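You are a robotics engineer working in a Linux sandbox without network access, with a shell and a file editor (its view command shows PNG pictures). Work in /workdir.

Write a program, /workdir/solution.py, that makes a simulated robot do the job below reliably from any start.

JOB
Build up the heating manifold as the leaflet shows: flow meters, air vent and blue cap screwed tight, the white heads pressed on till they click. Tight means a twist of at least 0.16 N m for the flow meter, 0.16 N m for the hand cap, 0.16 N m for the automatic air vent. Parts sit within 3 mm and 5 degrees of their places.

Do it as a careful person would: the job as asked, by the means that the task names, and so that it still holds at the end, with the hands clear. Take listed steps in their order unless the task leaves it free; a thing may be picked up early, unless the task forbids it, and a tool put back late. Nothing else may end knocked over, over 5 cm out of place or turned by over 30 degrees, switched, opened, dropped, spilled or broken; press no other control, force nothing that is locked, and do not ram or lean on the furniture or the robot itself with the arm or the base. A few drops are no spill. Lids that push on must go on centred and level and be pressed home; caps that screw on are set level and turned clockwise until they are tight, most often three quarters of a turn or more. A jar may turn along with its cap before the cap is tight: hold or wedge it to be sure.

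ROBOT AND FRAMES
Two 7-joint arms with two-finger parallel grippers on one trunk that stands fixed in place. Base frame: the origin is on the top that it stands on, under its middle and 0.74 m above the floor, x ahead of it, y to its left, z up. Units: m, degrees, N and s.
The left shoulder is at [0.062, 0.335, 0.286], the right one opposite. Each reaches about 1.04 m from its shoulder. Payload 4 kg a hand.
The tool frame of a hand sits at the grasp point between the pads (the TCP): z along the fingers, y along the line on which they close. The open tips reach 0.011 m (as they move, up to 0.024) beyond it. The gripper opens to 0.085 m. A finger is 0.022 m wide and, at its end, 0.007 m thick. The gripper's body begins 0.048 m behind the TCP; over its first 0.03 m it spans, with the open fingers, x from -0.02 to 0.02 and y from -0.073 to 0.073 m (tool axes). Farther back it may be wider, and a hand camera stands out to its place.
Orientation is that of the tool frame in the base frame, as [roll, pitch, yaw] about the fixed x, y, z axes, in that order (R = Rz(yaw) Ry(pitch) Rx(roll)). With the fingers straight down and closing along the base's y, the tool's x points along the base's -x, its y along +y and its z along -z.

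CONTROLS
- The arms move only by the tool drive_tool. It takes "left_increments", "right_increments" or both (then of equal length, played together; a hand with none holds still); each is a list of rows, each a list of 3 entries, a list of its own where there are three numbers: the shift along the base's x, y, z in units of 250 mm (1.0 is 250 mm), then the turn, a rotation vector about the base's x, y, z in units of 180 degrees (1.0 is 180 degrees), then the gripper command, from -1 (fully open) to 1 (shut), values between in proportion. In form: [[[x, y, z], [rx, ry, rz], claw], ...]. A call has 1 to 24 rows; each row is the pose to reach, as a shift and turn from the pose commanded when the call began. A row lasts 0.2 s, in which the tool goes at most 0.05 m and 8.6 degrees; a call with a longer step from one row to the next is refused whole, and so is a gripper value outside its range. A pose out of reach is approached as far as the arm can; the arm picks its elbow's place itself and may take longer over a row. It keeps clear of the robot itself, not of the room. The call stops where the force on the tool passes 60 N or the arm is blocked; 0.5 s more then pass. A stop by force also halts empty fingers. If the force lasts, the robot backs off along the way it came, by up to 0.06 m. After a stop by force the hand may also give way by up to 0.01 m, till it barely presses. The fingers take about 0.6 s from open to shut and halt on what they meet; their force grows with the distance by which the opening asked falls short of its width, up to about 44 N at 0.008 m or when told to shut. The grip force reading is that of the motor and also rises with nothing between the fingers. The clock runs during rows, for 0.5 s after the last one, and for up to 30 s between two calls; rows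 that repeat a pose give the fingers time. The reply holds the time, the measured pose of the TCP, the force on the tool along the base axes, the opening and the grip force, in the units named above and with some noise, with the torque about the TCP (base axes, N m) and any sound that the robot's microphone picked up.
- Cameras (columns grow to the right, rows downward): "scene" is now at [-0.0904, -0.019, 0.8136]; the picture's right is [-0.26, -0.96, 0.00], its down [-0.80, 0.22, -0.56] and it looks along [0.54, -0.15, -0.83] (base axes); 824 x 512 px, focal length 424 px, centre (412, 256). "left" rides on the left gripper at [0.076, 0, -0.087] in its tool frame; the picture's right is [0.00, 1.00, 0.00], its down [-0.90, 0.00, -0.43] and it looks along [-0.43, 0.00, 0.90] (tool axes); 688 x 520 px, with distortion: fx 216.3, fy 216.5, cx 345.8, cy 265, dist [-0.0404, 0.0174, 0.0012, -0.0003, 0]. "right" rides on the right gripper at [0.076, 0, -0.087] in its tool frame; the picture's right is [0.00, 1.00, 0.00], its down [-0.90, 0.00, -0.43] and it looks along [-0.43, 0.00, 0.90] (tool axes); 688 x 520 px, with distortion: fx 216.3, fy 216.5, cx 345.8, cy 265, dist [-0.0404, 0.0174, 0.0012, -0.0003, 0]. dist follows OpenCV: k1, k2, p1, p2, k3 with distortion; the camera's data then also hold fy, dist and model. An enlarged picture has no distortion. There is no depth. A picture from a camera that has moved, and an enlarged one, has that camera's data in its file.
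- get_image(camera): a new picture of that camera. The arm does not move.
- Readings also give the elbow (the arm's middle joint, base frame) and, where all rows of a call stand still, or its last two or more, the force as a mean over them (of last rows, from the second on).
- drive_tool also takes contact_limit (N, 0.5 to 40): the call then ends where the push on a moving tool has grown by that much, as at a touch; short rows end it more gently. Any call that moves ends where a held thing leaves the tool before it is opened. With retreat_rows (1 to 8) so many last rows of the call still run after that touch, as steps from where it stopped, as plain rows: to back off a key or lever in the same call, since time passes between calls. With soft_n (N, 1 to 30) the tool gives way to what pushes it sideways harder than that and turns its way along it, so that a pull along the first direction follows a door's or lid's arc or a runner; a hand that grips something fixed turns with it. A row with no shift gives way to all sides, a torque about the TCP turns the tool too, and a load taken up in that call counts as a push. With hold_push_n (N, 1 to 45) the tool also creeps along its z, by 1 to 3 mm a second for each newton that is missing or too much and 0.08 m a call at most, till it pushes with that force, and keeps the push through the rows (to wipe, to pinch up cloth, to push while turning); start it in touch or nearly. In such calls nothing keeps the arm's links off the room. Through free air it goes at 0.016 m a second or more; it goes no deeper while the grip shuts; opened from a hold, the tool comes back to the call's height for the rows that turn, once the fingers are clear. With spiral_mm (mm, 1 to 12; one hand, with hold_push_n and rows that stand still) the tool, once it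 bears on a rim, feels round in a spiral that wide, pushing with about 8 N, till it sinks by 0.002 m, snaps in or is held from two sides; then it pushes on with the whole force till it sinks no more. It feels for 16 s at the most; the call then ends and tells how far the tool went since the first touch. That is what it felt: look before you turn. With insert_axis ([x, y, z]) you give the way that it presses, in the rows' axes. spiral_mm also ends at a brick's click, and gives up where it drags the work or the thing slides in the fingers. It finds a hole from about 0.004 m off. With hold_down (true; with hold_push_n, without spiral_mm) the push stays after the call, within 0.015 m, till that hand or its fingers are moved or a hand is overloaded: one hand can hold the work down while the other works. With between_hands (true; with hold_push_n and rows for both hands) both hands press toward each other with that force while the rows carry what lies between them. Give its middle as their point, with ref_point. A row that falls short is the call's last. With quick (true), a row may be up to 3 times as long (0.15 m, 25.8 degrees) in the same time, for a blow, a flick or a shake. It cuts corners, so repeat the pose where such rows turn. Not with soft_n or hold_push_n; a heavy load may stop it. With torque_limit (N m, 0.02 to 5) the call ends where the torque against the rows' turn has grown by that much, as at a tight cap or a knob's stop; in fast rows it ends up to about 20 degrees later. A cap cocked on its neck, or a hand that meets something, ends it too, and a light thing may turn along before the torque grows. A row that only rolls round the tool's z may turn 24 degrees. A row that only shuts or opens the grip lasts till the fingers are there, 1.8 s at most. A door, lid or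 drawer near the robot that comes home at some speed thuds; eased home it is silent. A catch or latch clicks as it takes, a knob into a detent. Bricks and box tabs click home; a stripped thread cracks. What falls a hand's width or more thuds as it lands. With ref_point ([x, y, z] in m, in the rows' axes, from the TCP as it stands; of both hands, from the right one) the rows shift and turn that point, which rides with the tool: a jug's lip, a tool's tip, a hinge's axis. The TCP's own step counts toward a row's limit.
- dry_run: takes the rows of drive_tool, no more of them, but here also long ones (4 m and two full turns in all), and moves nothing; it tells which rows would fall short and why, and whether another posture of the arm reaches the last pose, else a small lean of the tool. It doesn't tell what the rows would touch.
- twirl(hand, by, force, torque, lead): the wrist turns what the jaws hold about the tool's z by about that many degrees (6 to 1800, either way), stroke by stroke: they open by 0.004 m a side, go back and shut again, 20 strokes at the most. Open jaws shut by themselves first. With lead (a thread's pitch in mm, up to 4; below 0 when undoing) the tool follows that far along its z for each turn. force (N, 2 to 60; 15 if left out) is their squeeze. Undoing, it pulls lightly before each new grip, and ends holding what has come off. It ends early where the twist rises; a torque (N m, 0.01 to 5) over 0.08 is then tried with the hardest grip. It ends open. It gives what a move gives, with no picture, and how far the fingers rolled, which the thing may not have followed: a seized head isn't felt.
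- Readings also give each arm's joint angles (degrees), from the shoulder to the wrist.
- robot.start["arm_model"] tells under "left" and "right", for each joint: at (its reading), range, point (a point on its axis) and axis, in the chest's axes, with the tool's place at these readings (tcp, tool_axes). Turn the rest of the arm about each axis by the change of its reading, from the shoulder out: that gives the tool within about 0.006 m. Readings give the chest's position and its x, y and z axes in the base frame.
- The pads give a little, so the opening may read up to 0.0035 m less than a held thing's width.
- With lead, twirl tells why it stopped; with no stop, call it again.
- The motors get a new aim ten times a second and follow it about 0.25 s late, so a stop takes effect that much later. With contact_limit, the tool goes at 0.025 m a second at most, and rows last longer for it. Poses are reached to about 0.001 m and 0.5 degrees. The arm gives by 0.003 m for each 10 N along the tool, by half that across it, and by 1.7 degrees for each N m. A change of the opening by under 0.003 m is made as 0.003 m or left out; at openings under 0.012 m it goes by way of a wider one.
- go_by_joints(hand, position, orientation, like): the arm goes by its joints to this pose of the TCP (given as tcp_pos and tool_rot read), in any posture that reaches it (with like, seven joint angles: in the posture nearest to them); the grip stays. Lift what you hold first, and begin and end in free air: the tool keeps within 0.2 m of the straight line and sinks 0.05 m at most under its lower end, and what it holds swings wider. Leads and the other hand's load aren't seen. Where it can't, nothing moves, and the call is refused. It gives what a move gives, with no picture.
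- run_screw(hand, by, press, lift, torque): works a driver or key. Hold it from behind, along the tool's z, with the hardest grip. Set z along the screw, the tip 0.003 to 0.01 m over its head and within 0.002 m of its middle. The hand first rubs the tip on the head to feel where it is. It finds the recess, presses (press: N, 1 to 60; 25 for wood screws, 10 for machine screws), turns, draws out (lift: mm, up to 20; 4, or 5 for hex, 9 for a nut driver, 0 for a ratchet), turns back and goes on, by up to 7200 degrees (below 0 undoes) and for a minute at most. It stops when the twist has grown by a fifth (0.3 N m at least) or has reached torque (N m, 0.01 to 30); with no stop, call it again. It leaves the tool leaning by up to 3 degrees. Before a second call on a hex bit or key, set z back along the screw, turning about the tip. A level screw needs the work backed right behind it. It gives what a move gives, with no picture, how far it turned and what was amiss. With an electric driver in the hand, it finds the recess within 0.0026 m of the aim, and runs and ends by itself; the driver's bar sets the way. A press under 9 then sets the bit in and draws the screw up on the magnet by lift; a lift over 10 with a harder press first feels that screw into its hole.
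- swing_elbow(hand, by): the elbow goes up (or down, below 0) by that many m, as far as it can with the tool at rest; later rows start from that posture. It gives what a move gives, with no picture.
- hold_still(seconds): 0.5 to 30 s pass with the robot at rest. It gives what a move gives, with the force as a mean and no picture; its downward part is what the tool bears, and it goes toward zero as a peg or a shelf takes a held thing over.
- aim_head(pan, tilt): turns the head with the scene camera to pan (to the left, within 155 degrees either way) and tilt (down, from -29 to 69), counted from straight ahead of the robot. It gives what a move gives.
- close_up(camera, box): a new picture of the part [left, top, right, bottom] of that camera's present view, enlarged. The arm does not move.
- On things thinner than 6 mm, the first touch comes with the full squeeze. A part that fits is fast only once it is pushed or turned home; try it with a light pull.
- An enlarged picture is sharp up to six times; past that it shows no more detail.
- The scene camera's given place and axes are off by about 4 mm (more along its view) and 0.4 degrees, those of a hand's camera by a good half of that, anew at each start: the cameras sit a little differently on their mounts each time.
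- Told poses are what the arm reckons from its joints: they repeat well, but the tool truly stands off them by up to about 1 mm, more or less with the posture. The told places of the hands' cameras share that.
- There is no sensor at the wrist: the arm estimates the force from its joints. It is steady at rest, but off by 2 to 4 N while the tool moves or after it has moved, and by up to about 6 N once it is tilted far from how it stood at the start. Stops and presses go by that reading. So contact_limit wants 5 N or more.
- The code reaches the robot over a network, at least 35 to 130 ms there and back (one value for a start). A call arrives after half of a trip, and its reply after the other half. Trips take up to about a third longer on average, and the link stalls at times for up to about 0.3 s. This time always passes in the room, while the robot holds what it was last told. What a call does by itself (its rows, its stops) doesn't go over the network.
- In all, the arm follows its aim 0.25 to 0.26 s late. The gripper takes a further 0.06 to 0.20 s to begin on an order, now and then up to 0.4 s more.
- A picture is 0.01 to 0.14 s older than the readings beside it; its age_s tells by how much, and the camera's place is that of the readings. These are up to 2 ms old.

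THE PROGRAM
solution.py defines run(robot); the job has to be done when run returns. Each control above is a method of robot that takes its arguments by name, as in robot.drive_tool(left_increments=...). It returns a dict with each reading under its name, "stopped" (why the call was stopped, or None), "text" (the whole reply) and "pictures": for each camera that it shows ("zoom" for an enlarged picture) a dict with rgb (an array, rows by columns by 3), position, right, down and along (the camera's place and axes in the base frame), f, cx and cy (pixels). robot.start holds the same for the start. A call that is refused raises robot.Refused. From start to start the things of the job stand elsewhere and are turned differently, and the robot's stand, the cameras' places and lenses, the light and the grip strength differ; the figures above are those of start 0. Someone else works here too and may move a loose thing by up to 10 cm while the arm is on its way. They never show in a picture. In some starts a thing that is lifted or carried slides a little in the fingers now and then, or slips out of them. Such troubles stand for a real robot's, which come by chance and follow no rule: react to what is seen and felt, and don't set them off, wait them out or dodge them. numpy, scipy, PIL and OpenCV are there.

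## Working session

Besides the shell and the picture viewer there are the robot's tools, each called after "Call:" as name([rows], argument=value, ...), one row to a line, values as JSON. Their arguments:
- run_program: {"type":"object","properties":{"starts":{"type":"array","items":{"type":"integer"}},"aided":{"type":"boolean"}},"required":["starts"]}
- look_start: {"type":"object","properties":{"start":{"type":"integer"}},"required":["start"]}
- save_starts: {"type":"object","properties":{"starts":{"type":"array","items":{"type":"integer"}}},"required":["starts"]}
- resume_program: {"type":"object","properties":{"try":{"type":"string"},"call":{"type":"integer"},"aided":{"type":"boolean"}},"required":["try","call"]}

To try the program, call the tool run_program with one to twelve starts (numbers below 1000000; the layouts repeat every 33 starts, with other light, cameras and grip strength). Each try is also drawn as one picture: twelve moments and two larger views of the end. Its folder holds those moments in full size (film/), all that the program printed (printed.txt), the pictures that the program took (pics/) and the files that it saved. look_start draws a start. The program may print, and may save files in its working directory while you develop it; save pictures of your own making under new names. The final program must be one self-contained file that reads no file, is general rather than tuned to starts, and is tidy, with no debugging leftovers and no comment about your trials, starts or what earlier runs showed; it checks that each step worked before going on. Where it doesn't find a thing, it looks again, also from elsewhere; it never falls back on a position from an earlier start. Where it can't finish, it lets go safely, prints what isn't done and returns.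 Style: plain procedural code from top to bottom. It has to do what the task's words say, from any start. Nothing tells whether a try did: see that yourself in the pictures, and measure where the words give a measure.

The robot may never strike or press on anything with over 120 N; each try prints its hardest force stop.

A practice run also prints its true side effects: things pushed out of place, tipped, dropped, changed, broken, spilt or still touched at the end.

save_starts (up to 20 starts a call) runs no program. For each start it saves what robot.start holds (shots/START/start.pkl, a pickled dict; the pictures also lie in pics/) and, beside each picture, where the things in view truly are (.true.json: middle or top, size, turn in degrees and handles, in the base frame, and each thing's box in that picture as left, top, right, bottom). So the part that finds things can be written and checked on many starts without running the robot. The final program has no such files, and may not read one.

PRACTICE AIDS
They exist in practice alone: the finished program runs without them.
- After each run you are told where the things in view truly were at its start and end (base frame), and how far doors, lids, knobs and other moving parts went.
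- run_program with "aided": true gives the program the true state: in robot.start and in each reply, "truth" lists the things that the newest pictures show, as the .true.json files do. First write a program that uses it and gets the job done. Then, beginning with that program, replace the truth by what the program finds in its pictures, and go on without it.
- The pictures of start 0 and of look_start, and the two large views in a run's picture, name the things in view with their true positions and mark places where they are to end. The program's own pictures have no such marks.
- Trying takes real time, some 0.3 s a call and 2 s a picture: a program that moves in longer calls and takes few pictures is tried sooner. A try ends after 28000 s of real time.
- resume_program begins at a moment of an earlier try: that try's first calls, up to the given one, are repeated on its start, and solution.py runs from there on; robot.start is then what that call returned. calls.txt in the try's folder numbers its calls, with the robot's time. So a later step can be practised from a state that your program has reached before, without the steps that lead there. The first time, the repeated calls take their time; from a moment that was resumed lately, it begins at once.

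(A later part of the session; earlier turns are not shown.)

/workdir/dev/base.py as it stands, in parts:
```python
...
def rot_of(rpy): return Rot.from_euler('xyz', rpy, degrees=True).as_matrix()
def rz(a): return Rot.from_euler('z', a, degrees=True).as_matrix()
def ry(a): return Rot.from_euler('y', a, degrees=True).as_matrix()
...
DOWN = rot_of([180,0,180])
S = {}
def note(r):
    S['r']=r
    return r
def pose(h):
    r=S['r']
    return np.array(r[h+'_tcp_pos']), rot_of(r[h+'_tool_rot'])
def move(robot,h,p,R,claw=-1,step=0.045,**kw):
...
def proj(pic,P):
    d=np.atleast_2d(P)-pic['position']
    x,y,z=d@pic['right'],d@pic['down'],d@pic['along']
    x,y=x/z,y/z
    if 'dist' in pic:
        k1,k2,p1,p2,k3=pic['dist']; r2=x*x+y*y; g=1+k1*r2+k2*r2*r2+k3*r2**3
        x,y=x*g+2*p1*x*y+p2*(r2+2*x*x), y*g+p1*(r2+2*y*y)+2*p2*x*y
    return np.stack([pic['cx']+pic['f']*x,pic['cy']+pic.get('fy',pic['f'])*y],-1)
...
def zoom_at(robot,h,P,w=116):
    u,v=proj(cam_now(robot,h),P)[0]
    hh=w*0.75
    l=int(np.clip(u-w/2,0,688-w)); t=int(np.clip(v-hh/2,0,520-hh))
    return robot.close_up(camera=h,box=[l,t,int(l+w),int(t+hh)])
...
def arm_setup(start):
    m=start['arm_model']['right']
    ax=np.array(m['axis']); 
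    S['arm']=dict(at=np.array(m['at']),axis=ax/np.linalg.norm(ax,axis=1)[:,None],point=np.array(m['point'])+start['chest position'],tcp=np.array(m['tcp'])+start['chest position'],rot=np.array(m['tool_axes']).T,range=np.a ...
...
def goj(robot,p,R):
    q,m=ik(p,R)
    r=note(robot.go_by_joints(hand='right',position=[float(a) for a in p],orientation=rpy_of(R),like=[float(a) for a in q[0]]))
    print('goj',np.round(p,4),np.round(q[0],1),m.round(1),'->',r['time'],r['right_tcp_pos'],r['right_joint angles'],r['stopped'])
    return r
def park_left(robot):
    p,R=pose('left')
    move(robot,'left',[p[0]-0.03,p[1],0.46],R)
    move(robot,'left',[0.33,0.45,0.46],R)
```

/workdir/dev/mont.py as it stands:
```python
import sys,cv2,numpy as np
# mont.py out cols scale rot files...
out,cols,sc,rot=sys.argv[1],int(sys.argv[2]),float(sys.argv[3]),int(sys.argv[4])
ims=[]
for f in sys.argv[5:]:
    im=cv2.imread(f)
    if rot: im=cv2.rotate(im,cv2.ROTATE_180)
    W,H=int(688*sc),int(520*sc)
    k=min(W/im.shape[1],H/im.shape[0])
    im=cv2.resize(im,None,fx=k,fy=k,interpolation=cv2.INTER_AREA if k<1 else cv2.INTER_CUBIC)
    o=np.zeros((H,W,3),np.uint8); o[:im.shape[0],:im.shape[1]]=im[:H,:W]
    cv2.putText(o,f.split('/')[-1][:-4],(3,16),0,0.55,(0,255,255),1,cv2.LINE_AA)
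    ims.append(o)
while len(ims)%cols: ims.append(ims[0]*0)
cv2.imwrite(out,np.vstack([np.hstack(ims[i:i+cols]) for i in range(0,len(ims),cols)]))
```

View /workdir/pics/m.png

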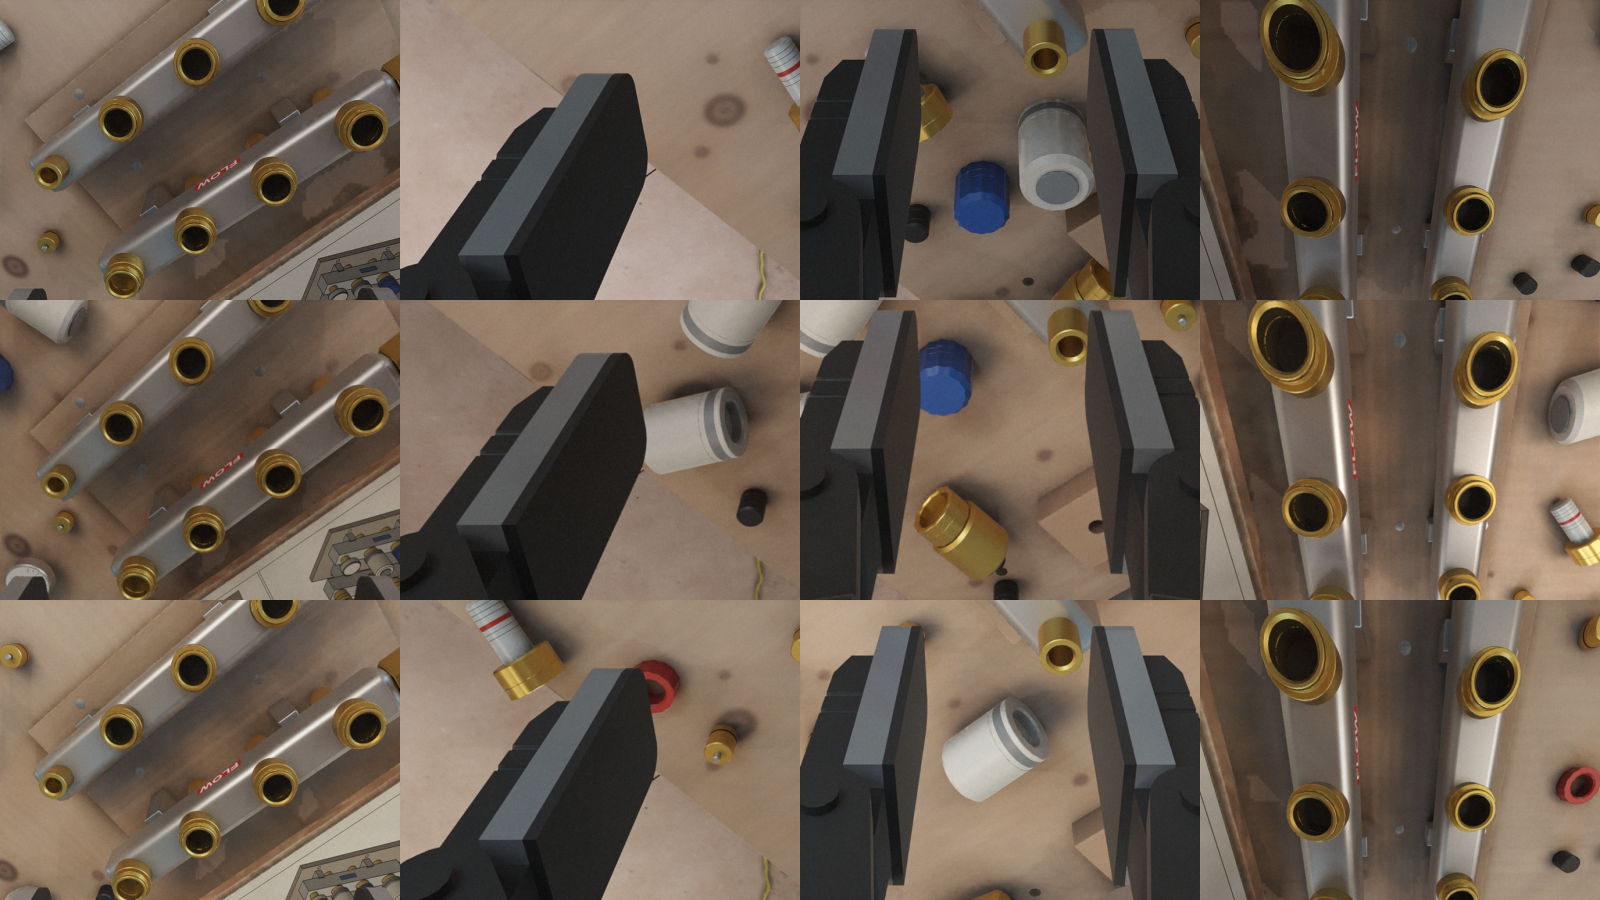

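```bash
cd /workdir; cat > dev/ba.py <<'E'
import pickle,cv2,numpy as np,sys
from scipy.optimize import least_squares
from scipy.ndimage import map_coordinates
exec(open('dev/base.py').read())
def rays(pic,uv):
    return np.c_[(uv[:,0]-pic['cx'])/pic['f'],(uv[:,1]-pic['cy'])/pic['f'],np.ones(len(uv))]
def holes(pic):
    im=pic['rgb'].astype(np.float32); v=cv2.GaussianBlur(im[...,0],(0,0),1.0)
    med=np.median(v)
    m=(v<0.42*med).astype(np.uint8)
    m=cv2.morphologyEx(m,cv2.MORPH_CLOSE,np.ones((5,5)))
    out=[]
    for c in cv2.findContours(m,cv2.RETR_EXTERNAL,cv2.CHAIN_APPROX_NONE)[0]:
        if len(c)<60: continue
        (x,y),(a,b),an=cv2.fitEllipse(c)
        if abs(cv2.contourArea(c)/(np.pi*a*b/4)-1)>0.08 or a/b<0.6: continue
        t=np.linspace(0,2*np.pi,48,endpoint=False)
        ca,sa=np.cos(np.radians(an)),np.sin(np.radians(an))
        e=np.c_[a/2*np.cos(t)*ca-b/2*np.sin(t)*sa,a/2*np.cos(t)*sa+b/2*np.sin(t)*ca]
        P=np.array([x,y])+e*1.25
        if P.min()<0 or P[:,0].max()>687 or P[:,1].max()>515: continue
        col=im[P[:,1].astype(int),P[:,0].astype(int)]
        if np.median(col[:,2]/(col[:,1]+1))>0.6: continue
        n=e/np.linalg.norm(e,axis=1)[:,None]; s=np.arange(-5,6,0.25)
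        Q=np.array([x,y])+e[:,None]+n[:,None]*s[:,None]
        pr=map_coordinates(v,[Q[...,1],Q[...,0]],order=1)
        g=np.gradient(pr,axis=1); k=g.argmax(1)
        out.append(Q[np.arange(48),k])
    return out
ALL={}
for s in [0,7,15,24]:
    D=pickle.load(open(f'runs/010_start{s}/cal.pkl','rb'))
    m=D[0]['m']; obs=[]
    for i,d in enumerate(D):
        if d['tag']=='finger': continue
        pic=d['pic']; C=np.array([pic['right'],pic['down'],pic['along']]).T
        for uv in holes(pic):
            r=rays(pic,uv)@C.T; p=pic['position']+r*((0.094-pic['position'][2])/r[:,2])[:,None]
            l=rz(-m['yaw'])@(p.mean(0)-m['centre'])
            k=int(round((l[0]+0.054)/0.054)); bar=int(l[1]>0)
            if k in(0,1,2) and abs(l[0]+0.054-k*0.054)<0.02: obs.append((i,bar,k,rays(pic,uv)))
    R0=rot_of(D[0]['rot']); pic=D[0]['pic']; C=np.array([pic['right'],pic['down'],pic['along']]).T
    def res(x,per=False,use=None):
        out=[]
        for i,bar,k,r in obs:
            pic=D[i]['pic']; C=np.array([pic['right'],pic['down'],pic['along']]).T
            o=pic['position']+C@x[:3]*1e-3; Cn=C@Rot.from_rotvec(x[3:6],degrees=True).as_matrix()
            c=np.array([x[6],x[7],0])*1e-3+rz(x[8])@[(k-1)*x[9]*1e-3,(bar-.5)*x[10]*1e-3,x[11+bar]*1e-3]
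            d=r@Cn.T; p=o+d*((c[2]-o[2])/d[:,2])[:,None]
            e=np.linalg.norm(p-c,axis=1)*1e3-x[13]
            out.append(e if not per else (i,bar,k,(p.mean(0)-c)[:2]*1e3,e.std()))
        return out if per else np.concatenate(out)
    x0=np.r_[np.zeros(6),m['centre'][0]*1e3,m['centre'][1]*1e3,m['yaw'],54,76,81,105,8.5]
    f=least_squares(res,x0,loss='soft_l1',f_scale=0.2)
    print(s,len(obs),'mount',f.x[:6].round(2),'pose',f.x[6:9].round(2),m['centre'],m['yaw'],'geo',f.x[9:].round(2),'rms',np.sqrt(np.mean(f.fun**2)).round(3))
    P=res(f.x,True)
    print('   ',[(i,np.mean([p[3] for p in P if p[0]==i],0).round(2).tolist()) for i in sorted({p[0] for p in P})])
    pic=D[0]['pic']; C=np.array([pic['right'],pic['down'],pic['along']]).T
    o=pic['position']+C@f.x[:3]*1e-3; Cn=C@Rot.from_rotvec(f.x[3:6],degrees=True).as_matrix()
    print('    told in tool',(R0.T@(pic['position']-D[0]['tcp'])*1e3).round(2),'true in tool',(R0.T@(o-D[0]['tcp'])*1e3).round(2),(R0.T@Cn[:,2]).round(4),(R0.T@Cn[:,0]).round(4))
    ALL[s]=f.x
pickle.dump(ALL,open('dev/cal.pkl','wb'))
E
python3 dev/ba.py
```

```text
0 44 mount [ 0.03 -0.79 -1.54 -0.02  0.15 -0.12] pose [ 5.1815e+02 -1.2065e+02 -1.0000e-02] [0.524, -0.12, 0.053] 0.0 geo [ 57.93  79.83  78.22 104.23   8.59] rms 0.338
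    [(0, [-0.26, -0.16]), (1, [0.63, -0.15]), (2, [-0.08, -0.17]), (3, [-0.24, -0.21]), (7, [-0.22, -0.17]), (8, [-0.32, 0.18]), (9, [-0.04, 0.32]), (10, [0.03, 0.19]), (11, [-0.13, 0.21]), (12, [-0.06, -0.19])]
    told in tool [ 75.31  -0.64 -85.8 ] true in tool [ 76.68  -0.61 -86.86] [-0.4269  0.0021  0.9043] [ 0.0024  0.9999 -0.0011]
7 45 mount [-0.07 -1.82  2.09 -0.09  0.06  0.03] pose [ 501.91 -132.18   -4.62] [0.508, -0.132, 0.053] -5.0 geo [ 58.08  80.26  77.55 103.49   8.81] rms 0.435
    [(0, [-0.04, -0.1]), (1, [0.18, -0.05]), (2, [0.02, -0.15]), (3, [0.01, -0.02]), (7, [0.14, -0.02]), (8, [-0.11, -0.11]), (9, [0.1, 0.01]), (10, [0.28, 0.04]), (11, [0.07, 0.08]), (12, [0.1, 0.05])]
    told in tool [ 75.95  -0.68 -86.57] true in tool [ 76.69  -0.75 -83.9 ] [-0.4322  0.0013  0.9017] [ 9.0000e-04  1.0001e+00 -1.0000e-03]
15 46 mount [ 0.16  1.49  2.32  0.06 -0.03  0.12] pose [ 5.6751e+02 -2.2042e+02 -1.3000e-01] [0.574, -0.22, 0.053] 0.0 geo [ 58.09  80.19  77.25 103.13   8.68] rms 0.409
    [(0, [-0.09, -0.27]), (1, [-0.0, -0.03]), (2, [-0.12, -0.15]), (3, [-0.13, 0.17]), (7, [0.15, -0.06]), (8, [-0.13, -0.05]), (9, [0.06, -0.12]), (10, [0.07, -0.07]), (11, [0.05, 0.01]), (12, [0.01, -0.18])]
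    told in tool [ 76.46  -0.2  -86.3 ] true in tool [ 7.412e+01 -4.000e-02 -8.484e+01] [-0.4279 -0.0011  0.9038] [-2.3e-03  1.0e+00  1.0e-04]
24 45 mount [-0.2  -1.26 -1.07  0.17 -0.1  -0.09] pose [ 441.26 -127.3    -1.67] [0.447, -0.128, 0.053] -2.0 geo [ 58.1   80.16  77.45 103.73   8.68] rms 0.381
    [(0, [-0.06, -0.11]), (1, [0.13, -0.26]), (2, [-0.2, -0.19]), (3, [-0.12, 0.04]), (7, [0.21, 0.09]), (8, [-0.11, 0.01]), (9, [0.08, -0.09]), (10, [0.09, -0.06]), (11, [0.09, 0.02]), (12, [0.08, -0.12])]
    told in tool [ 75.58   0.46 -86.4 ] true in tool [ 77.18   0.26 -86.82] [-0.4281 -0.0018  0.9037] [0.0013 0.9999 0.0025]
```

```bash
cd /workdir; cat > dev/rect.py <<'E'
import pickle,cv2,numpy as np,json
exec(open('dev/base.py').read())
CAL=pickle.load(open('dev/cal.pkl','rb'))
def load(f,s=0):
    p={k:(np.array(v) if isinstance(v,list) else v) for k,v in json.load(open(f+'.json')).items()}
    p['rgb']=cv2.imread(f+'.png')[...,::-1]
    return fix(p,s) if s is not None else p
def fix(pic,s):
    x=CAL[s]; pic=dict(pic); C=np.array([pic['right'],pic['down'],pic['along']]).T
    pic['position']=pic['position']+C@x[:3]*1e-3; Cn=C@Rot.from_rotvec(x[3:6],degrees=True).as_matrix()
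    pic['right'],pic['down'],pic['along']=Cn.T
    return pic
def rect(pic,o,u,v,ur,vr,k=10,grid=5):
    U,V=np.meshgrid(np.arange(ur[0],ur[1],1/k),np.arange(vr[1],vr[0],-1/k))
    P=np.array(o)+U[...,None]*1e-3*np.array(u)+V[...,None]*1e-3*np.array(v)
    uv=proj(pic,P.reshape(-1,3)).reshape(U.shape+(2,)).astype(np.float32)
    im=cv2.remap(np.ascontiguousarray(pic['rgb'][...,::-1]),uv[...,0],uv[...,1],cv2.INTER_LINEAR)
    ov=im.copy()
    for a in range(int(np.ceil(ur[0]/grid))*grid,int(ur[1]),grid):
        x=int(round((a-ur[0])*k)); cv2.line(ov,(x,0),(x,im.shape[0]),(255,255,0),1); cv2.putText(im,str(a),(x+1,10),0,0.33,(0,255,0),1)
    for a in range(int(np.ceil(vr[0]/grid))*grid,int(vr[1]),grid):
        y=int(round((vr[1]-a)*k)); cv2.line(ov,(0,y),(im.shape[1],y),(255,255,0),1); cv2.putText(im,str(a),(0,y-1),0,0.33,(0,255,0),1)
    return cv2.addWeighted(im,0.72,ov,0.28,0)
def tile(ims,cols):
    H=max(i.shape[0] for i in ims);W=max(i.shape[1] for i in ims)
    ims=[cv2.copyMakeBorder(i,0,H-i.shape[0]+2,0,W-i.shape[1]+2,0) for i in ims]
    while len(ims)%cols: ims.append(ims[0]*0)
    return np.vstack([np.hstack(ims[i:i+cols]) for i in range(0,len(ims),cols)])
E
python3 - <<'E'
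exec(open('dev/rect.py').read())
X,Y,Z=np.eye(3)
c=np.array([0.51815,-0.12065,0])
P='runs/009_start0/pics/'; Q='runs/006_start0/pics/'
ims=[rect(load(P+'057_zoom'),c+[0.058,0.04,0.106],X,Y,(-20,20),(-20,20),10),
rect(load(P+'057_zoom'),c+[0.116,0.04,0.106],X,Y,(-20,20),(-20,20),10),
rect(load(P+'054_zoom'),c+[0.058,-0.04,0.080],X,Y,(-20,20),(-20,20),10),
rect(load(P+'054_zoom'),c+[0.116,-0.04,0.080],X,Y,(-20,20),(-20,20),10),
rect(load(Q+'018_zoom'),c+[0,-0.04,0.0],X,Z,(-20,20),(50,90),10),
rect(load(Q+'019_zoom'),c+[0.116,-0.04,0.0],X,Z,(-20,20),(50,90),10),
rect(load(Q+'018_zoom'),c+[0,0.04,0.0],X,Z,(-20,20),(76,116),10),
rect(load(Q+'019_zoom'),c+[0.116,0.04,0.0],X,Z,(-20,20),(76,116),10)]
cv2.imwrite('pics/m.png',tile(ims,4))
E
```

```text
(no output)
```

View /workdir/pics/m.png

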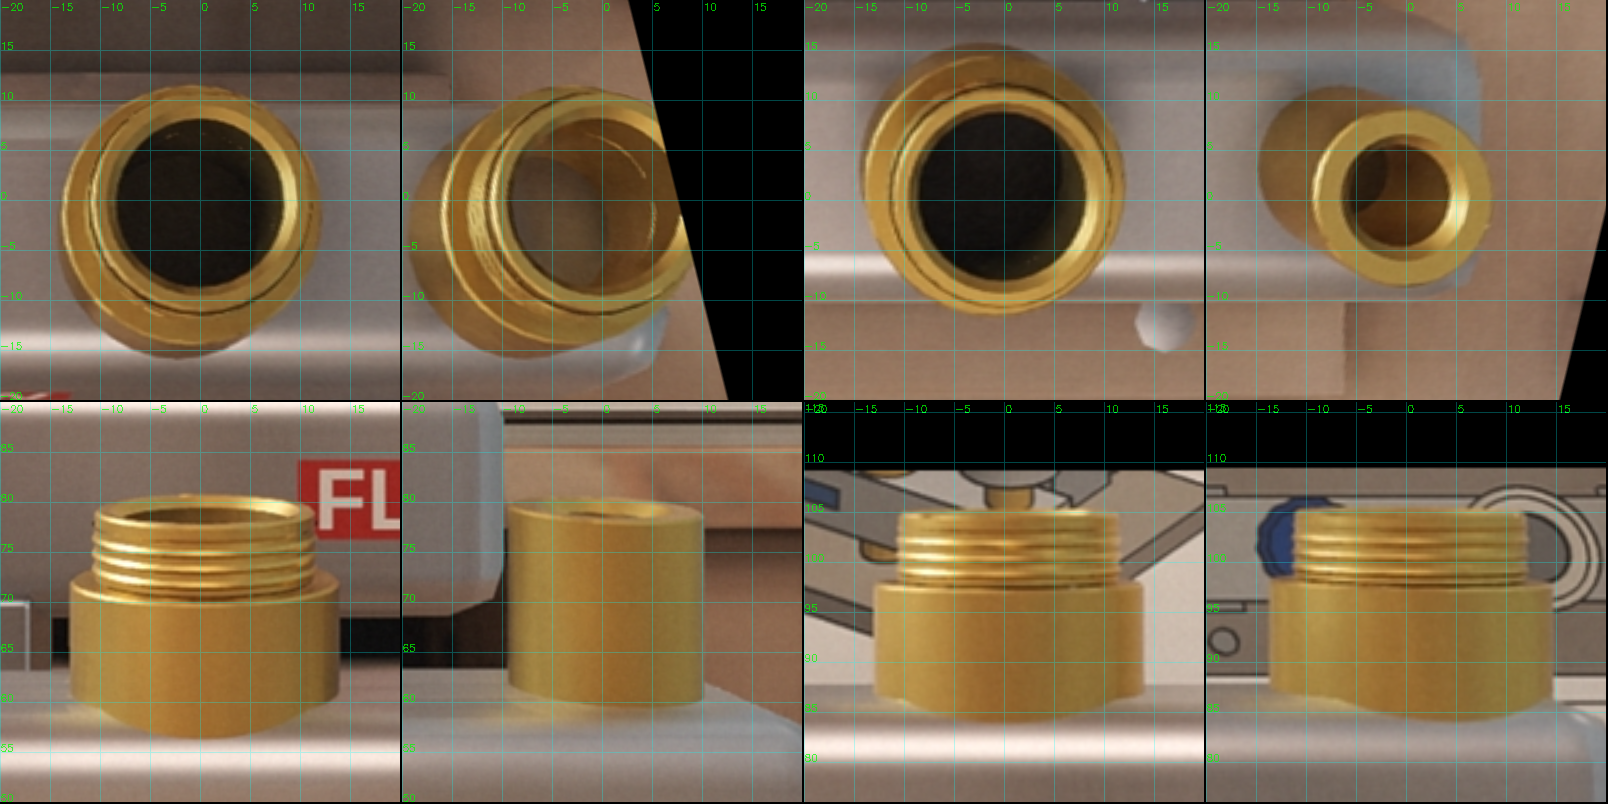

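```bash
cd /workdir
python3 - <<'E'
exec(open('dev/rect.py').read())
X,Y,Z=np.eye(3)
P='runs/009_start0/pics/'; Q='runs/006_start0/pics/'
def side(pic,p,ur,vr):
    d=np.array(p)-pic['position']; d[2]=0; d/=np.linalg.norm(d)
    return rect(pic,[p[0],p[1],0],np.cross(d,Z),Z,ur,vr,9)
def lying(pic,p,yaw,tilt):
    a=rz(yaw)@ry(tilt)@Z; s=np.cross(a,Z); s/=np.linalg.norm(s)
    return rect(pic,p,s,a,(-23,23),(-34,34),9)
pv=load(P+'029_zoom')
def back(pic,u,v,z):
    d=pic['along']+pic['right']*(u-pic['cx'])/pic['f']+pic['down']*(v-pic['cy'])/pic['f']
    return pic['position']+d*(z-pic['position'][2])/d[2]
a=back(pv,508,288,0.0165);b=back(pv,122,484,0.018); print(a,b,np.linalg.norm(a-b),np.degrees(np.arctan2(*(b-a)[1::-1])))
ims=[lying(pv,(a+b)/2,np.degrees(np.arctan2(*(b-a)[1::-1])),90),lying(load(P+'031_zoom'),[0.568,-0.341,0.013],7,101),lying(load(P+'033_zoom'),[0.399,-0.241,0.019],69+180,90),
side(load(P+'047_zoom'),[0.443,-0.349],(-20,20),(-8,32))]
ims2=[side(load(Q+'023_zoom'),[0.683,-0.244],(-20,20),(-8,32)),side(load(Q+'022_zoom'),[0.551,-0.234],(-20,20),(-8,32)),side(load(Q+'024_zoom'),[0.695,-0.201],(-23,23),(-8,34)),
rect(load(P+'051_zoom'),[0.551,-0.234,0.012],X,Y,(-20,20),(-20,20),9)]
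A=tile(ims,4);B=tile(ims2,4); W=max(A.shape[1],B.shape[1])
cv2.imwrite('pics/m.png',np.vstack([cv2.copyMakeBorder(i,0,0,0,W-i.shape[1],0) for i in (A,B)]))
E
```

```text
[ 0.66427122 -0.36763735  0.0165    ] [ 0.6389384  -0.31452087  0.018     ] 0.05886732148831475 115.49785780962698Traceback (most recent call last):
  File "<stdin>", line 16, in <module>
  File "<stdin>", line 5, in side
ValueError: operands could not be broadcast together with shapes (2,) (3,) 
```

View /workdir/pics/m.png

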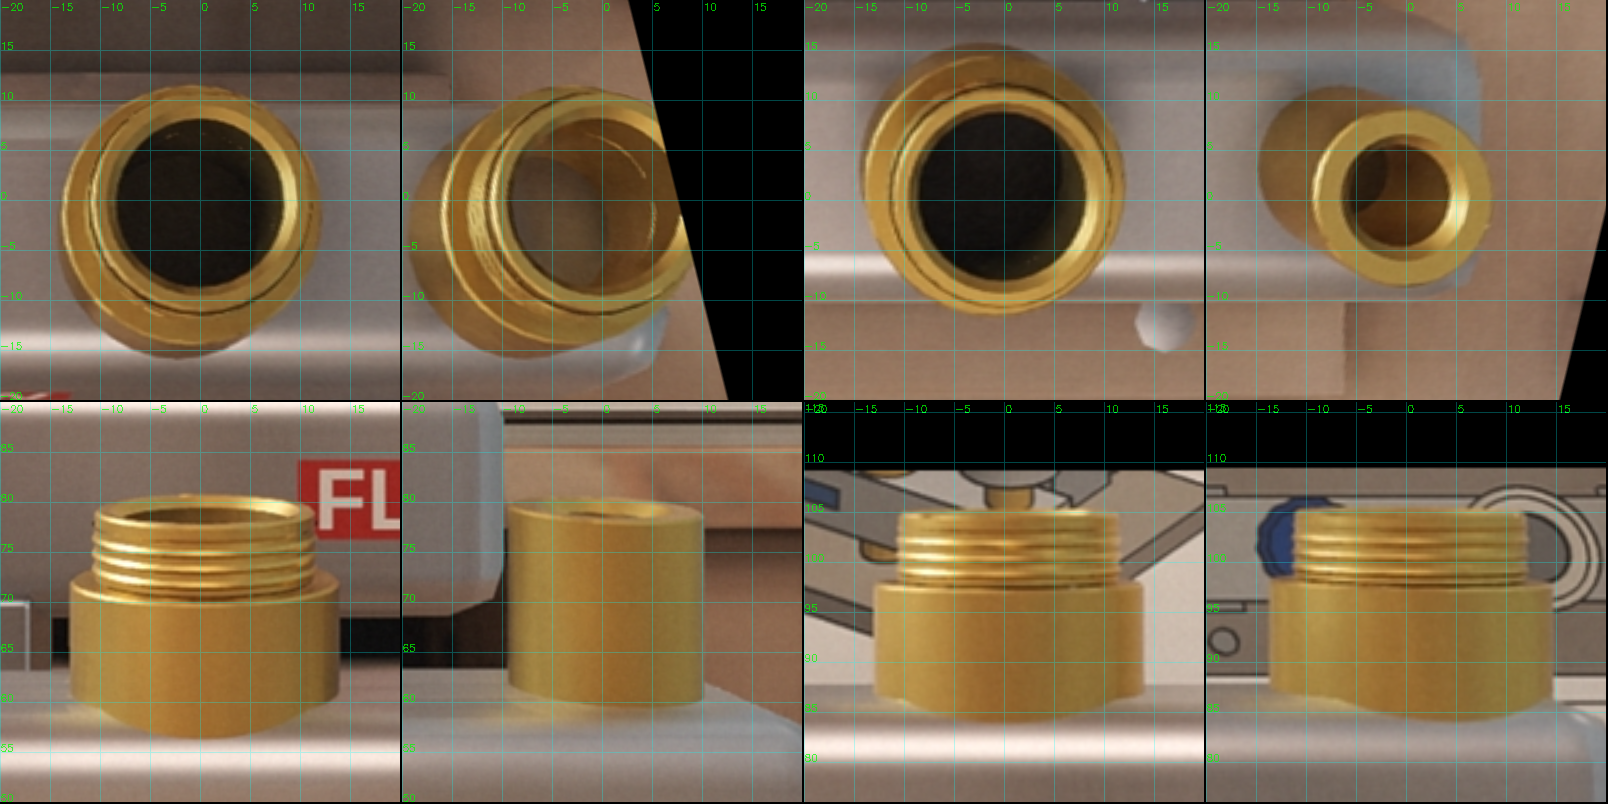

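```bash
cd /workdir; cat >> dev/rect.py <<'E'
X,Y,Z=np.eye(3)
def side(pic,p,ur,vr,k=8):
    d=np.array([p[0],p[1],0])-pic['position']; d[2]=0; d/=np.linalg.norm(d)
    return rect(pic,[p[0],p[1],0],np.cross(d,Z),Z,ur,vr,k)
def lying(pic,p,yaw,tilt,k=8):
    a=rz(yaw)@ry(tilt)@Z; s=np.cross(a,Z); s/=np.linalg.norm(s)
    return rect(pic,p,s,a,(-23,23),(-34,34),k)
def back(pic,u,v,z):
    d=pic['along']+pic['right']*(u-pic['cx'])/pic['f']+pic['down']*(v-pic['cy'])/pic['f']
    return pic['position']+d*(z-pic['position'][2])/d[2]
E
python3 - <<'E'
exec(open('dev/rect.py').read())
P='runs/009_start0/pics/'; Q='runs/006_start0/pics/'
pv=load(P+'029_zoom')
a=back(pv,508,288,0.0165);b=back(pv,122,484,0.018)
ims=[lying(pv,(a+b)/2,np.degrees(np.arctan2(*(b-a)[1::-1])),90),lying(load(P+'031_zoom'),[0.568,-0.341,0.013],7,101),lying(load(P+'033_zoom'),[0.399,-0.241,0.019],69+180,90),
side(load(P+'047_zoom'),[0.443,-0.349],(-20,20),(-8,32))]
ims2=[side(load(Q+'023_zoom'),[0.683,-0.244],(-20,20),(-8,32)),side(load(Q+'022_zoom'),[0.551,-0.234],(-20,20),(-8,32)),side(load(Q+'024_zoom'),[0.695,-0.201],(-23,23),(-8,34)),
rect(load(P+'051_zoom'),[0.551,-0.234,0.012],X,Y,(-20,20),(-20,20),8)]
A=tile(ims,4);B=tile(ims2,4); W=max(A.shape[1],B.shape[1])
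cv2.imwrite('pics/m.png',np.vstack([cv2.copyMakeBorder(i,0,0,0,W-i.shape[1],0) for i in (A,B)]))
E
grep -h -o '"name": "automatic air vent[^}]*' shots/*/pics/*.true.json | head -3
```

```text
(no output)
```

View /workdir/pics/m.png

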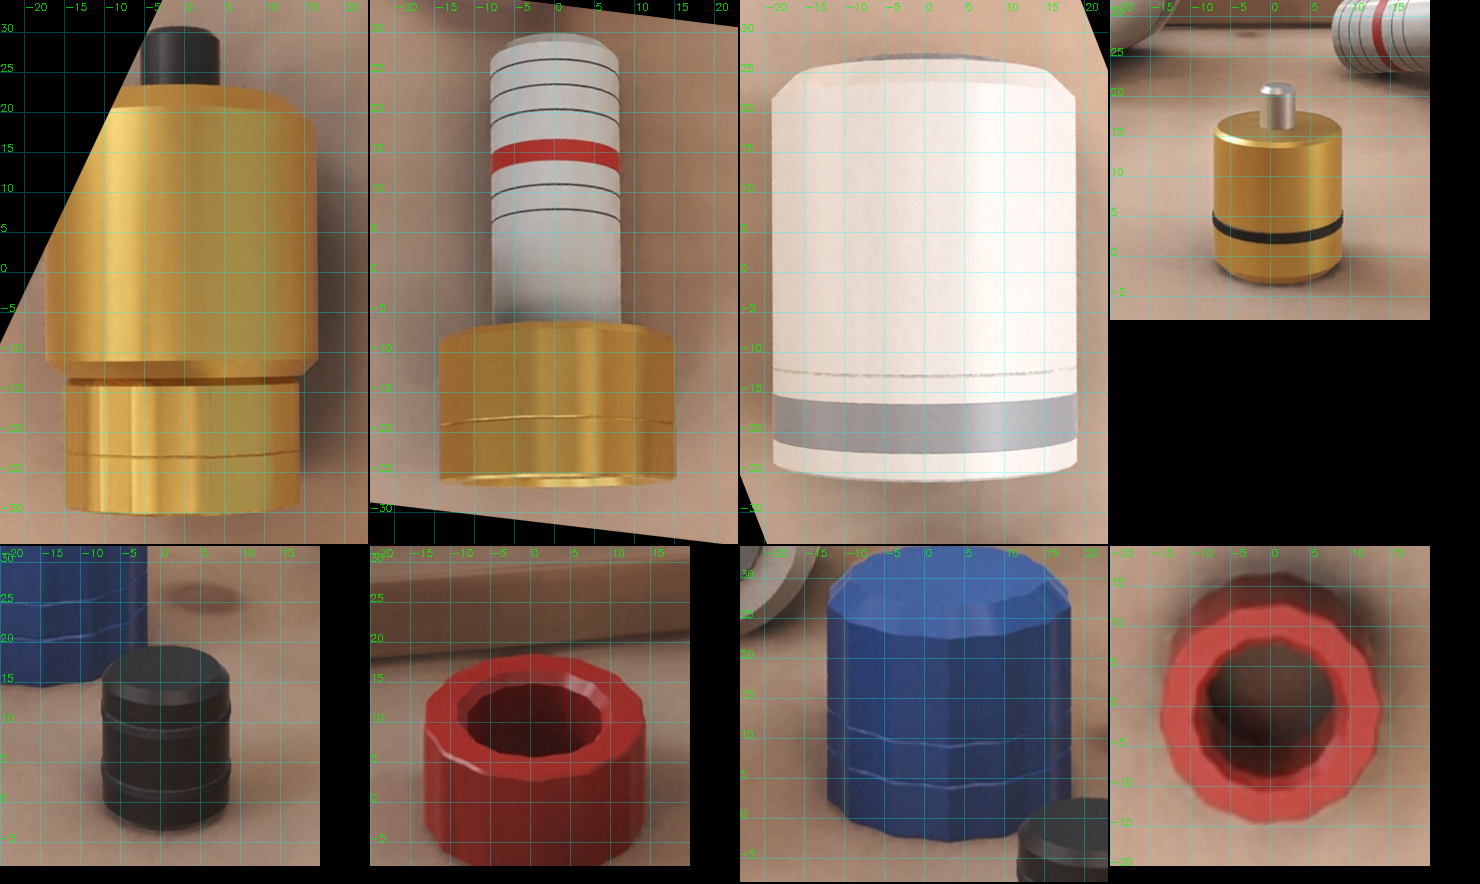

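```bash
cd /workdir
cat >> dev/base.py <<'E'
LOG=[]
def log(*a):
    print(*a)
def claw_of(w): return float(np.clip(1-w/0.04265,-1,1))
def tip(w): return -0.0328+np.sqrt(0.057**2-(w/2-0.006)**2)
def show(tag,r):
    extra=[l for l in r['text'].split('\n') if not l.startswith(('time','left','right_','chest','head p','right joints'))]
    print(tag,r['time'],r['right_tcp_pos'],'yaw',r['right_tool_rot'][2],'F',r['right_ft_force'],'Tz',r['right_ft_torque'][2],'w',r['right_opening'],r['right_grasp_force'],r['stopped'],extra)
    return r
def grip(robot,w):
    S['claw']=claw_of(w)
    return note(robot.drive_tool(right_increments=[[[0,0,0],[0,0,0],S['claw']]]*2))
def line(robot,p,R=None,step=0.045,**kw):
    return move(robot,'right',p,pose('right')[1] if R is None else R,S['claw'],step,**kw)
def still(robot,n=3,**kw):
    return note(robot.drive_tool(right_increments=[[[0,0,0],[0,0,0],S['claw']]]*n,**kw))
def truth(r,name): 
    return [(t['centre'],t['tilt'],t['yaw']) for t in r['truth'] if t['name']==name and t['centre'][2]>0.05]
E
cat dev/base.py > solution.py; cat >> solution.py <<'E'
O=np.array([0.51815,-0.12065,0])
def port(bar,k): return O+[(k-1)*0.058,0.04 if bar else -0.04,0.106 if bar else 0.08]
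Z=np.array([0,0,1.])
def top_pick(robot,xy,ztip,w,R):
    P=np.array([xy[0],xy[1]-0.0005,ztip+tip(w)])
    grip(robot,w+0.016)
    goj(robot,[P[0],P[1],0.2],R)
    line(robot,P+0.02*Z); line(robot,P,R,step=0.01)
    show('grip',grip(robot,0))
    line(robot,[P[0],P[1],0.2],R)
    p,_=pose('right'); zoom_at(robot,'right',p-0.025*Z)
def run(robot):
    note(robot.start); arm_setup(robot.start); S['claw']=-1
    park_left(robot)
    R=rz(180)@DOWN
    for k,xy,off in [(0,(0.333,-0.17),0),(1,(0.683,-0.244),0.0012),(2,(0.726,-0.36),0.002)]:
        top_pick(robot,xy,0.010,0.016,R)
        T=port(1,k)+[0,off,0.010+tip(0.016)]
        line(robot,[T[0],T[1],0.2],R)
        line(robot,T+0.004*Z,R); show('hover',line(robot,T+0.003*Z,R))
        for dz in [-0.002,-0.005,-0.009]:
            show('down',line(robot,T+dz*Z,R,step=0.002,contact_limit=12))
        zoom_at(robot,'right',port(1,k))
        show('open',grip(robot,0.026))
        line(robot,T+0.03*Z,R)
        r=zoom_at(robot,'right',port(1,k)); print(truth(r,'seat bush'))
        grip(robot,0)
        T=port(1,k)+[0,0,tip(0)]
        line(robot,T+0.012*Z,R)
        show('press',line(robot,T-0.006*Z,R,step=0.002,contact_limit=20))
        line(robot,T+0.06*Z,R)
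        r=zoom_at(robot,'right',port(1,k)); print(truth(r,'seat bush'))
E
sed -i "s/^    print('goj'.*/    pass/" solution.py dev/base.py
```

```text
(no output)
```

Call:
run_program(starts=[0], aided=true)

```text
start 0: the program ran to its end; ended at 84 s after 68 calls; force stops 0; side effects: none; picture: runs/011_start0/film.png
truly, at the start (base frame, m): heating manifold middle [0.524, -0.12, 0.053], turned 0.0 degrees; seat bush middle [0.683, -0.244, 0.009], turned 21.0 degrees; lock ring middle [0.301, -0.26, 0.006], turned 93.0 degrees; valve insert middle [0.319, -0.208, 0.011], turned -141.0 degrees; seat bush middle [0.333, -0.17, 0.009], turned 144.0 degrees; lock ring middle [0.364, -0.316, 0.006], turned 46.0 degrees; valve insert middle [0.443, -0.349, 0.011], turned 58.0 degrees; seat bush middle [0.726, -0.36, 0.009], turned -56.0 degrees; lock ring middle [0.551, -0.234, 0.006], turned 4.0 degrees; valve insert middle [0.729, -0.297, 0.011], turned -27.0 degrees; dial thermometer middle [0.787, -0.206, 0.013], turned -10.0 degrees; flow meter middle [0.479, -0.264, 0.013], turned 131.0 degrees; flow meter middle [0.272, -0.104, 0.013], turned -146.0 degrees; flow meter middle [0.568, -0.341, 0.013], turned 7.0 degrees; actuator head middle [0.399, -0.241, 0.019], turned 69.0 degrees; actuator head middle [0.722, -0.112, 0.019], turned 48.0 degrees
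truly, at the end (base frame, m): heating manifold middle [0.524, -0.12, 0.053], turned 0.0 degrees; seat bush middle [0.519, -0.08, 0.098], turned 21.0 degrees; lock ring middle [0.301, -0.26, 0.006], turned 93.0 degrees; valve insert middle [0.319, -0.208, 0.011], turned -141.0 degrees; seat bush middle [0.461, -0.08, 0.108], turned 144.0 degrees; lock ring middle [0.364, -0.316, 0.006], turned 46.0 degrees; valve insert middle [0.443, -0.349, 0.011], turned 58.0 degrees; seat bush middle [0.577, -0.08, 0.109], turned -56.0 degrees; lock ring middle [0.551, -0.234, 0.006], turned 4.0 degrees; valve insert middle [0.729, -0.297, 0.011], turned -27.0 degrees; dial thermometer middle [0.787, -0.206, 0.013], turned -10.0 degrees; flow meter middle [0.479, -0.264, 0.013], turned 131.0 degrees; flow meter middle [0.272, -0.104, 0.013], turned -146.0 degrees; flow meter middle [0.568, -0.341, 0.013], turned 7.0 degrees; actuator head middle [0.399, -0.241, 0.019], turned 69.0 degrees; actuator head middle [0.722, -0.112, 0.019], turned 48.0 degrees
4, -0.0794, 0.1425] yaw -0.1 F [1.0, 0.5, 0.9] Tz -0.04 w 0.016 43.7 None []
down 49.3 [0.518, -0.0797, 0.1384] yaw 0.0 F [0.8, 0.1, 2.4] Tz -0.11 w 0.016 43.5 None []
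down 50.2 [0.518, -0.0797, 0.1384] yaw 0.0 F [-0.8, -1.0, 7.8] Tz -0.14 w 0.016 44.0 None []
down 51.8 [0.5179, -0.0796, 0.1384] yaw 0.0 F [0.3, -0.1, 2.7] Tz -0.16 w 0.016 43.6 stopped in row 4 (right hand): the force on the tool changed by as much as was asked; the commanded pose now lies on the row's line, as far along as the tool got ["stopped in row 4 (right hand): the force on the tool changed by as much as was asked; the commanded pose now lies on the row's line, as far along as the tool got"]
open 53.0 [0.5179, -0.0796, 0.1383] yaw 0.0 F [0.8, 0.2, 2.0] Tz -0.16 w 0.0265 0.1 None []
[([0.519, -0.08, 0.112], 0, 21.0), ([0.461, -0.08, 0.108], 2, 144.0)]
press 58.5 [0.5184, -0.0806, 0.1307] yaw 0.0 F [0.1, 0.1, 14.5] Tz -0.09 w 0.0 33.5 None []
[([0.519, -0.08, 0.098], 1, 21.0), ([0.461, -0.08, 0.108], 2, 144.0)]
grip 67.6 [0.7259, -0.3606, 0.0344] yaw 0.0 F [1.6, 1.2, 3.1] Tz 0.01 w 0.0155 43.7 None []
hover 72.9 [0.5766, -0.0794, 0.1427] yaw 0.0 F [0.5, 0.4, 0.1] Tz -0.06 w 0.0155 43.8 None []
down 74.0 [0.5758, -0.0785, 0.1389] yaw 0.0 F [-0.3, 0.1, 1.6] Tz -0.04 w 0.0155 44.2 None []
down 75.0 [0.5758, -0.0786, 0.1388] yaw 0.0 F [-2.3, -1.1, 7.5] Tz -0.03 w 0.0155 43.3 None []
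down 76.5 [0.5759, -0.0789, 0.1386] yaw 0.0 F [0.2, 0.1, 1.5] Tz -0.04 w 0.0155 43.6 stopped in row 4 (right hand): the force on the tool changed by as much as was asked; the commanded pose now lies on the row's line, as far along as the tool got ["stopped in row 4 (right hand): the force on the tool changed by as much as was asked; the commanded pose now lies on the row's line, as far along as the tool got"]
open 77.8 [0.5759, -0.0789, 0.1385] yaw 0.0 F [0.2, 0.4, 0.9] Tz -0.03 w 0.0265 0.0 None []
[([0.519, -0.08, 0.098], 1, 21.0), ([0.461, -0.08, 0.108], 2, 144.0), ([0.576, -0.079, 0.113], 0, -56.0)]
press 83.3 [0.577, -0.0797, 0.141] yaw 0.1 F [0.3, 0.4, 2.4] Tz -0.24 w 0.0 33.8 stopped in row 10 (right hand): the force on the tool changed by as much as was asked; the commanded pose now lies on the row's line, as far along as the tool got ["stopped in row 10 (right hand): the force on the tool changed by as much as was asked; the commanded pose now lies on the row's line, as far along as the tool got"]
[([0.519, -0.08, 0.098], 1, 21.0), ([0.461, -0.08, 0.108], 2, 144.0), ([0.577, -0.08, 0.109], 0, -56.0)]
```

```bash
cd /workdir; cut -c1-150 runs/011_start0/printed.txt | head -12; P=runs/011_start0/pics; python3 dev/mont.py pics/m.png 4 0.55 0 $(ls $P/*zoom.png | head -8)
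```

```text
grip 17.2 [0.3331, -0.1703, 0.0348] yaw 0.3 F [0.4, 0.4, 2.3] Tz 0.09 w 0.0155 43.6 None []
hover 23.2 [0.46, -0.0805, 0.1435] yaw -0.2 F [1.1, 0.7, 0.6] Tz 0.0 w 0.0155 43.4 None []
down 24.3 [0.4603, -0.0805, 0.1387] yaw 0.4 F [-0.1, -0.6, 1.8] Tz 0.0 w 0.0155 44.4 None []
down 25.5 [0.4601, -0.0807, 0.1386] yaw 0.0 F [-1.7, -1.1, 9.5] Tz -0.07 w 0.0155 44.2 None []
down 27.1 [0.4603, -0.0803, 0.1385] yaw -0.1 F [0.7, -0.9, 1.4] Tz -0.06 w 0.0155 44.0 stopped in row 4 (right hand): the force on the tool changed by
open 28.3 [0.4599, -0.0811, 0.1385] yaw -0.1 F [1.3, 0.3, 1.6] Tz -0.18 w 0.0256 0.1 None []
[([0.461, -0.081, 0.112], 1, 144.0)]
press 33.5 [0.4597, -0.0803, 0.1407] yaw 0.0 F [-1.1, -1.0, 2.7] Tz 0.01 w 0.0 34.9 stopped in row 8 (right hand): the force on the tool changed by as
[([0.461, -0.08, 0.108], 2, 144.0)]
grip 43.2 [0.6827, -0.245, 0.0347] yaw 0.0 F [0.7, 1.1, 1.4] Tz -0.09 w 0.016 43.7 None []
hover 48.1 [0.5184, -0.0794, 0.1425] yaw -0.1 F [1.0, 0.5, 0.9] Tz -0.04 w 0.016 43.7 None []
down 49.3 [0.518, -0.0797, 0.1384] yaw 0.0 F [0.8, 0.1, 2.4] Tz -0.11 w 0.016 43.5 None []
```

View /workdir/pics/m.png

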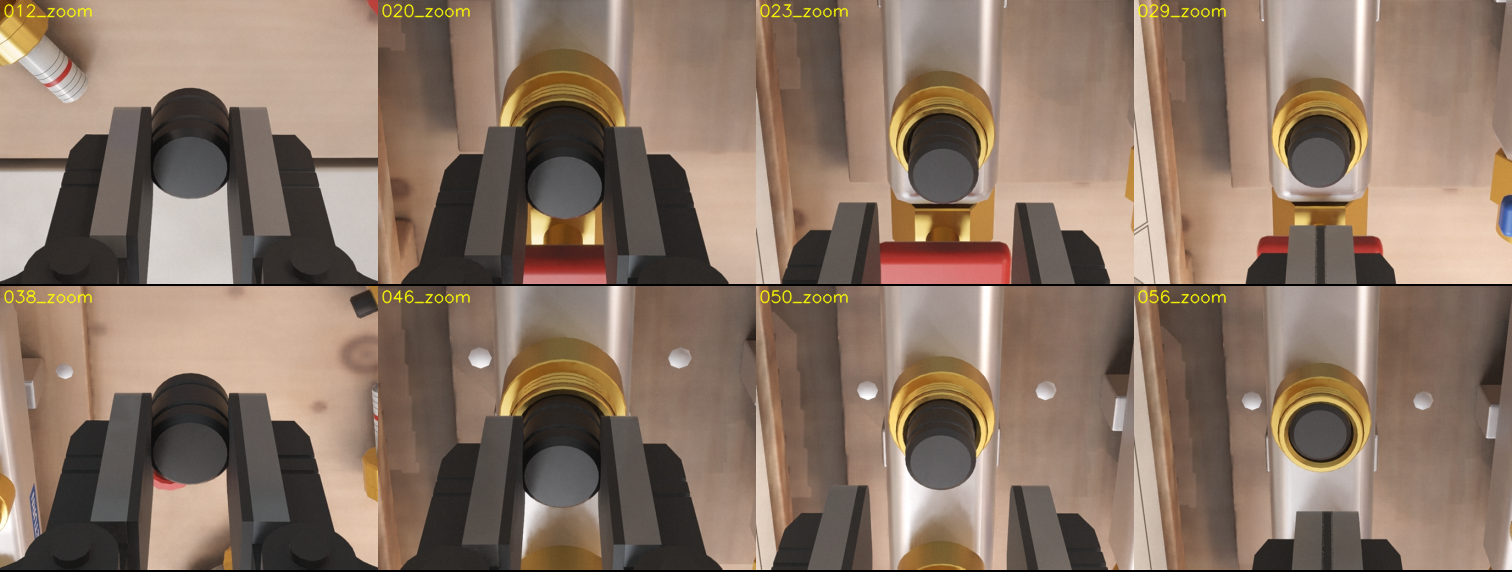

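```bash
cd /workdir
python3 - <<'E'
exec(open('dev/rect.py').read())
P='runs/009_start0/pics/'; Q='runs/006_start0/pics/'
O=np.array([0.51815,-0.12065,0])
a=rect(load(P+'063_right'),O,X,Y,(-380,420),(-300,200),1.0,50)
b=rect(load(P+'068_scene',None),O,X,Y,(-380,420),(-300,200),1.0,50)
c=cv2.resize(cv2.imread(P+'063_right.png')[:400,:400],None,fx=1.5,fy=1.5)
d=cv2.resize(cv2.imread(P+'068_scene.png')[100:450,250:650],None,fx=1.7,fy=1.7)
cv2.imwrite('pics/m.png',tile([a,b,c,d],2))
E
```

```text
(no output)
```

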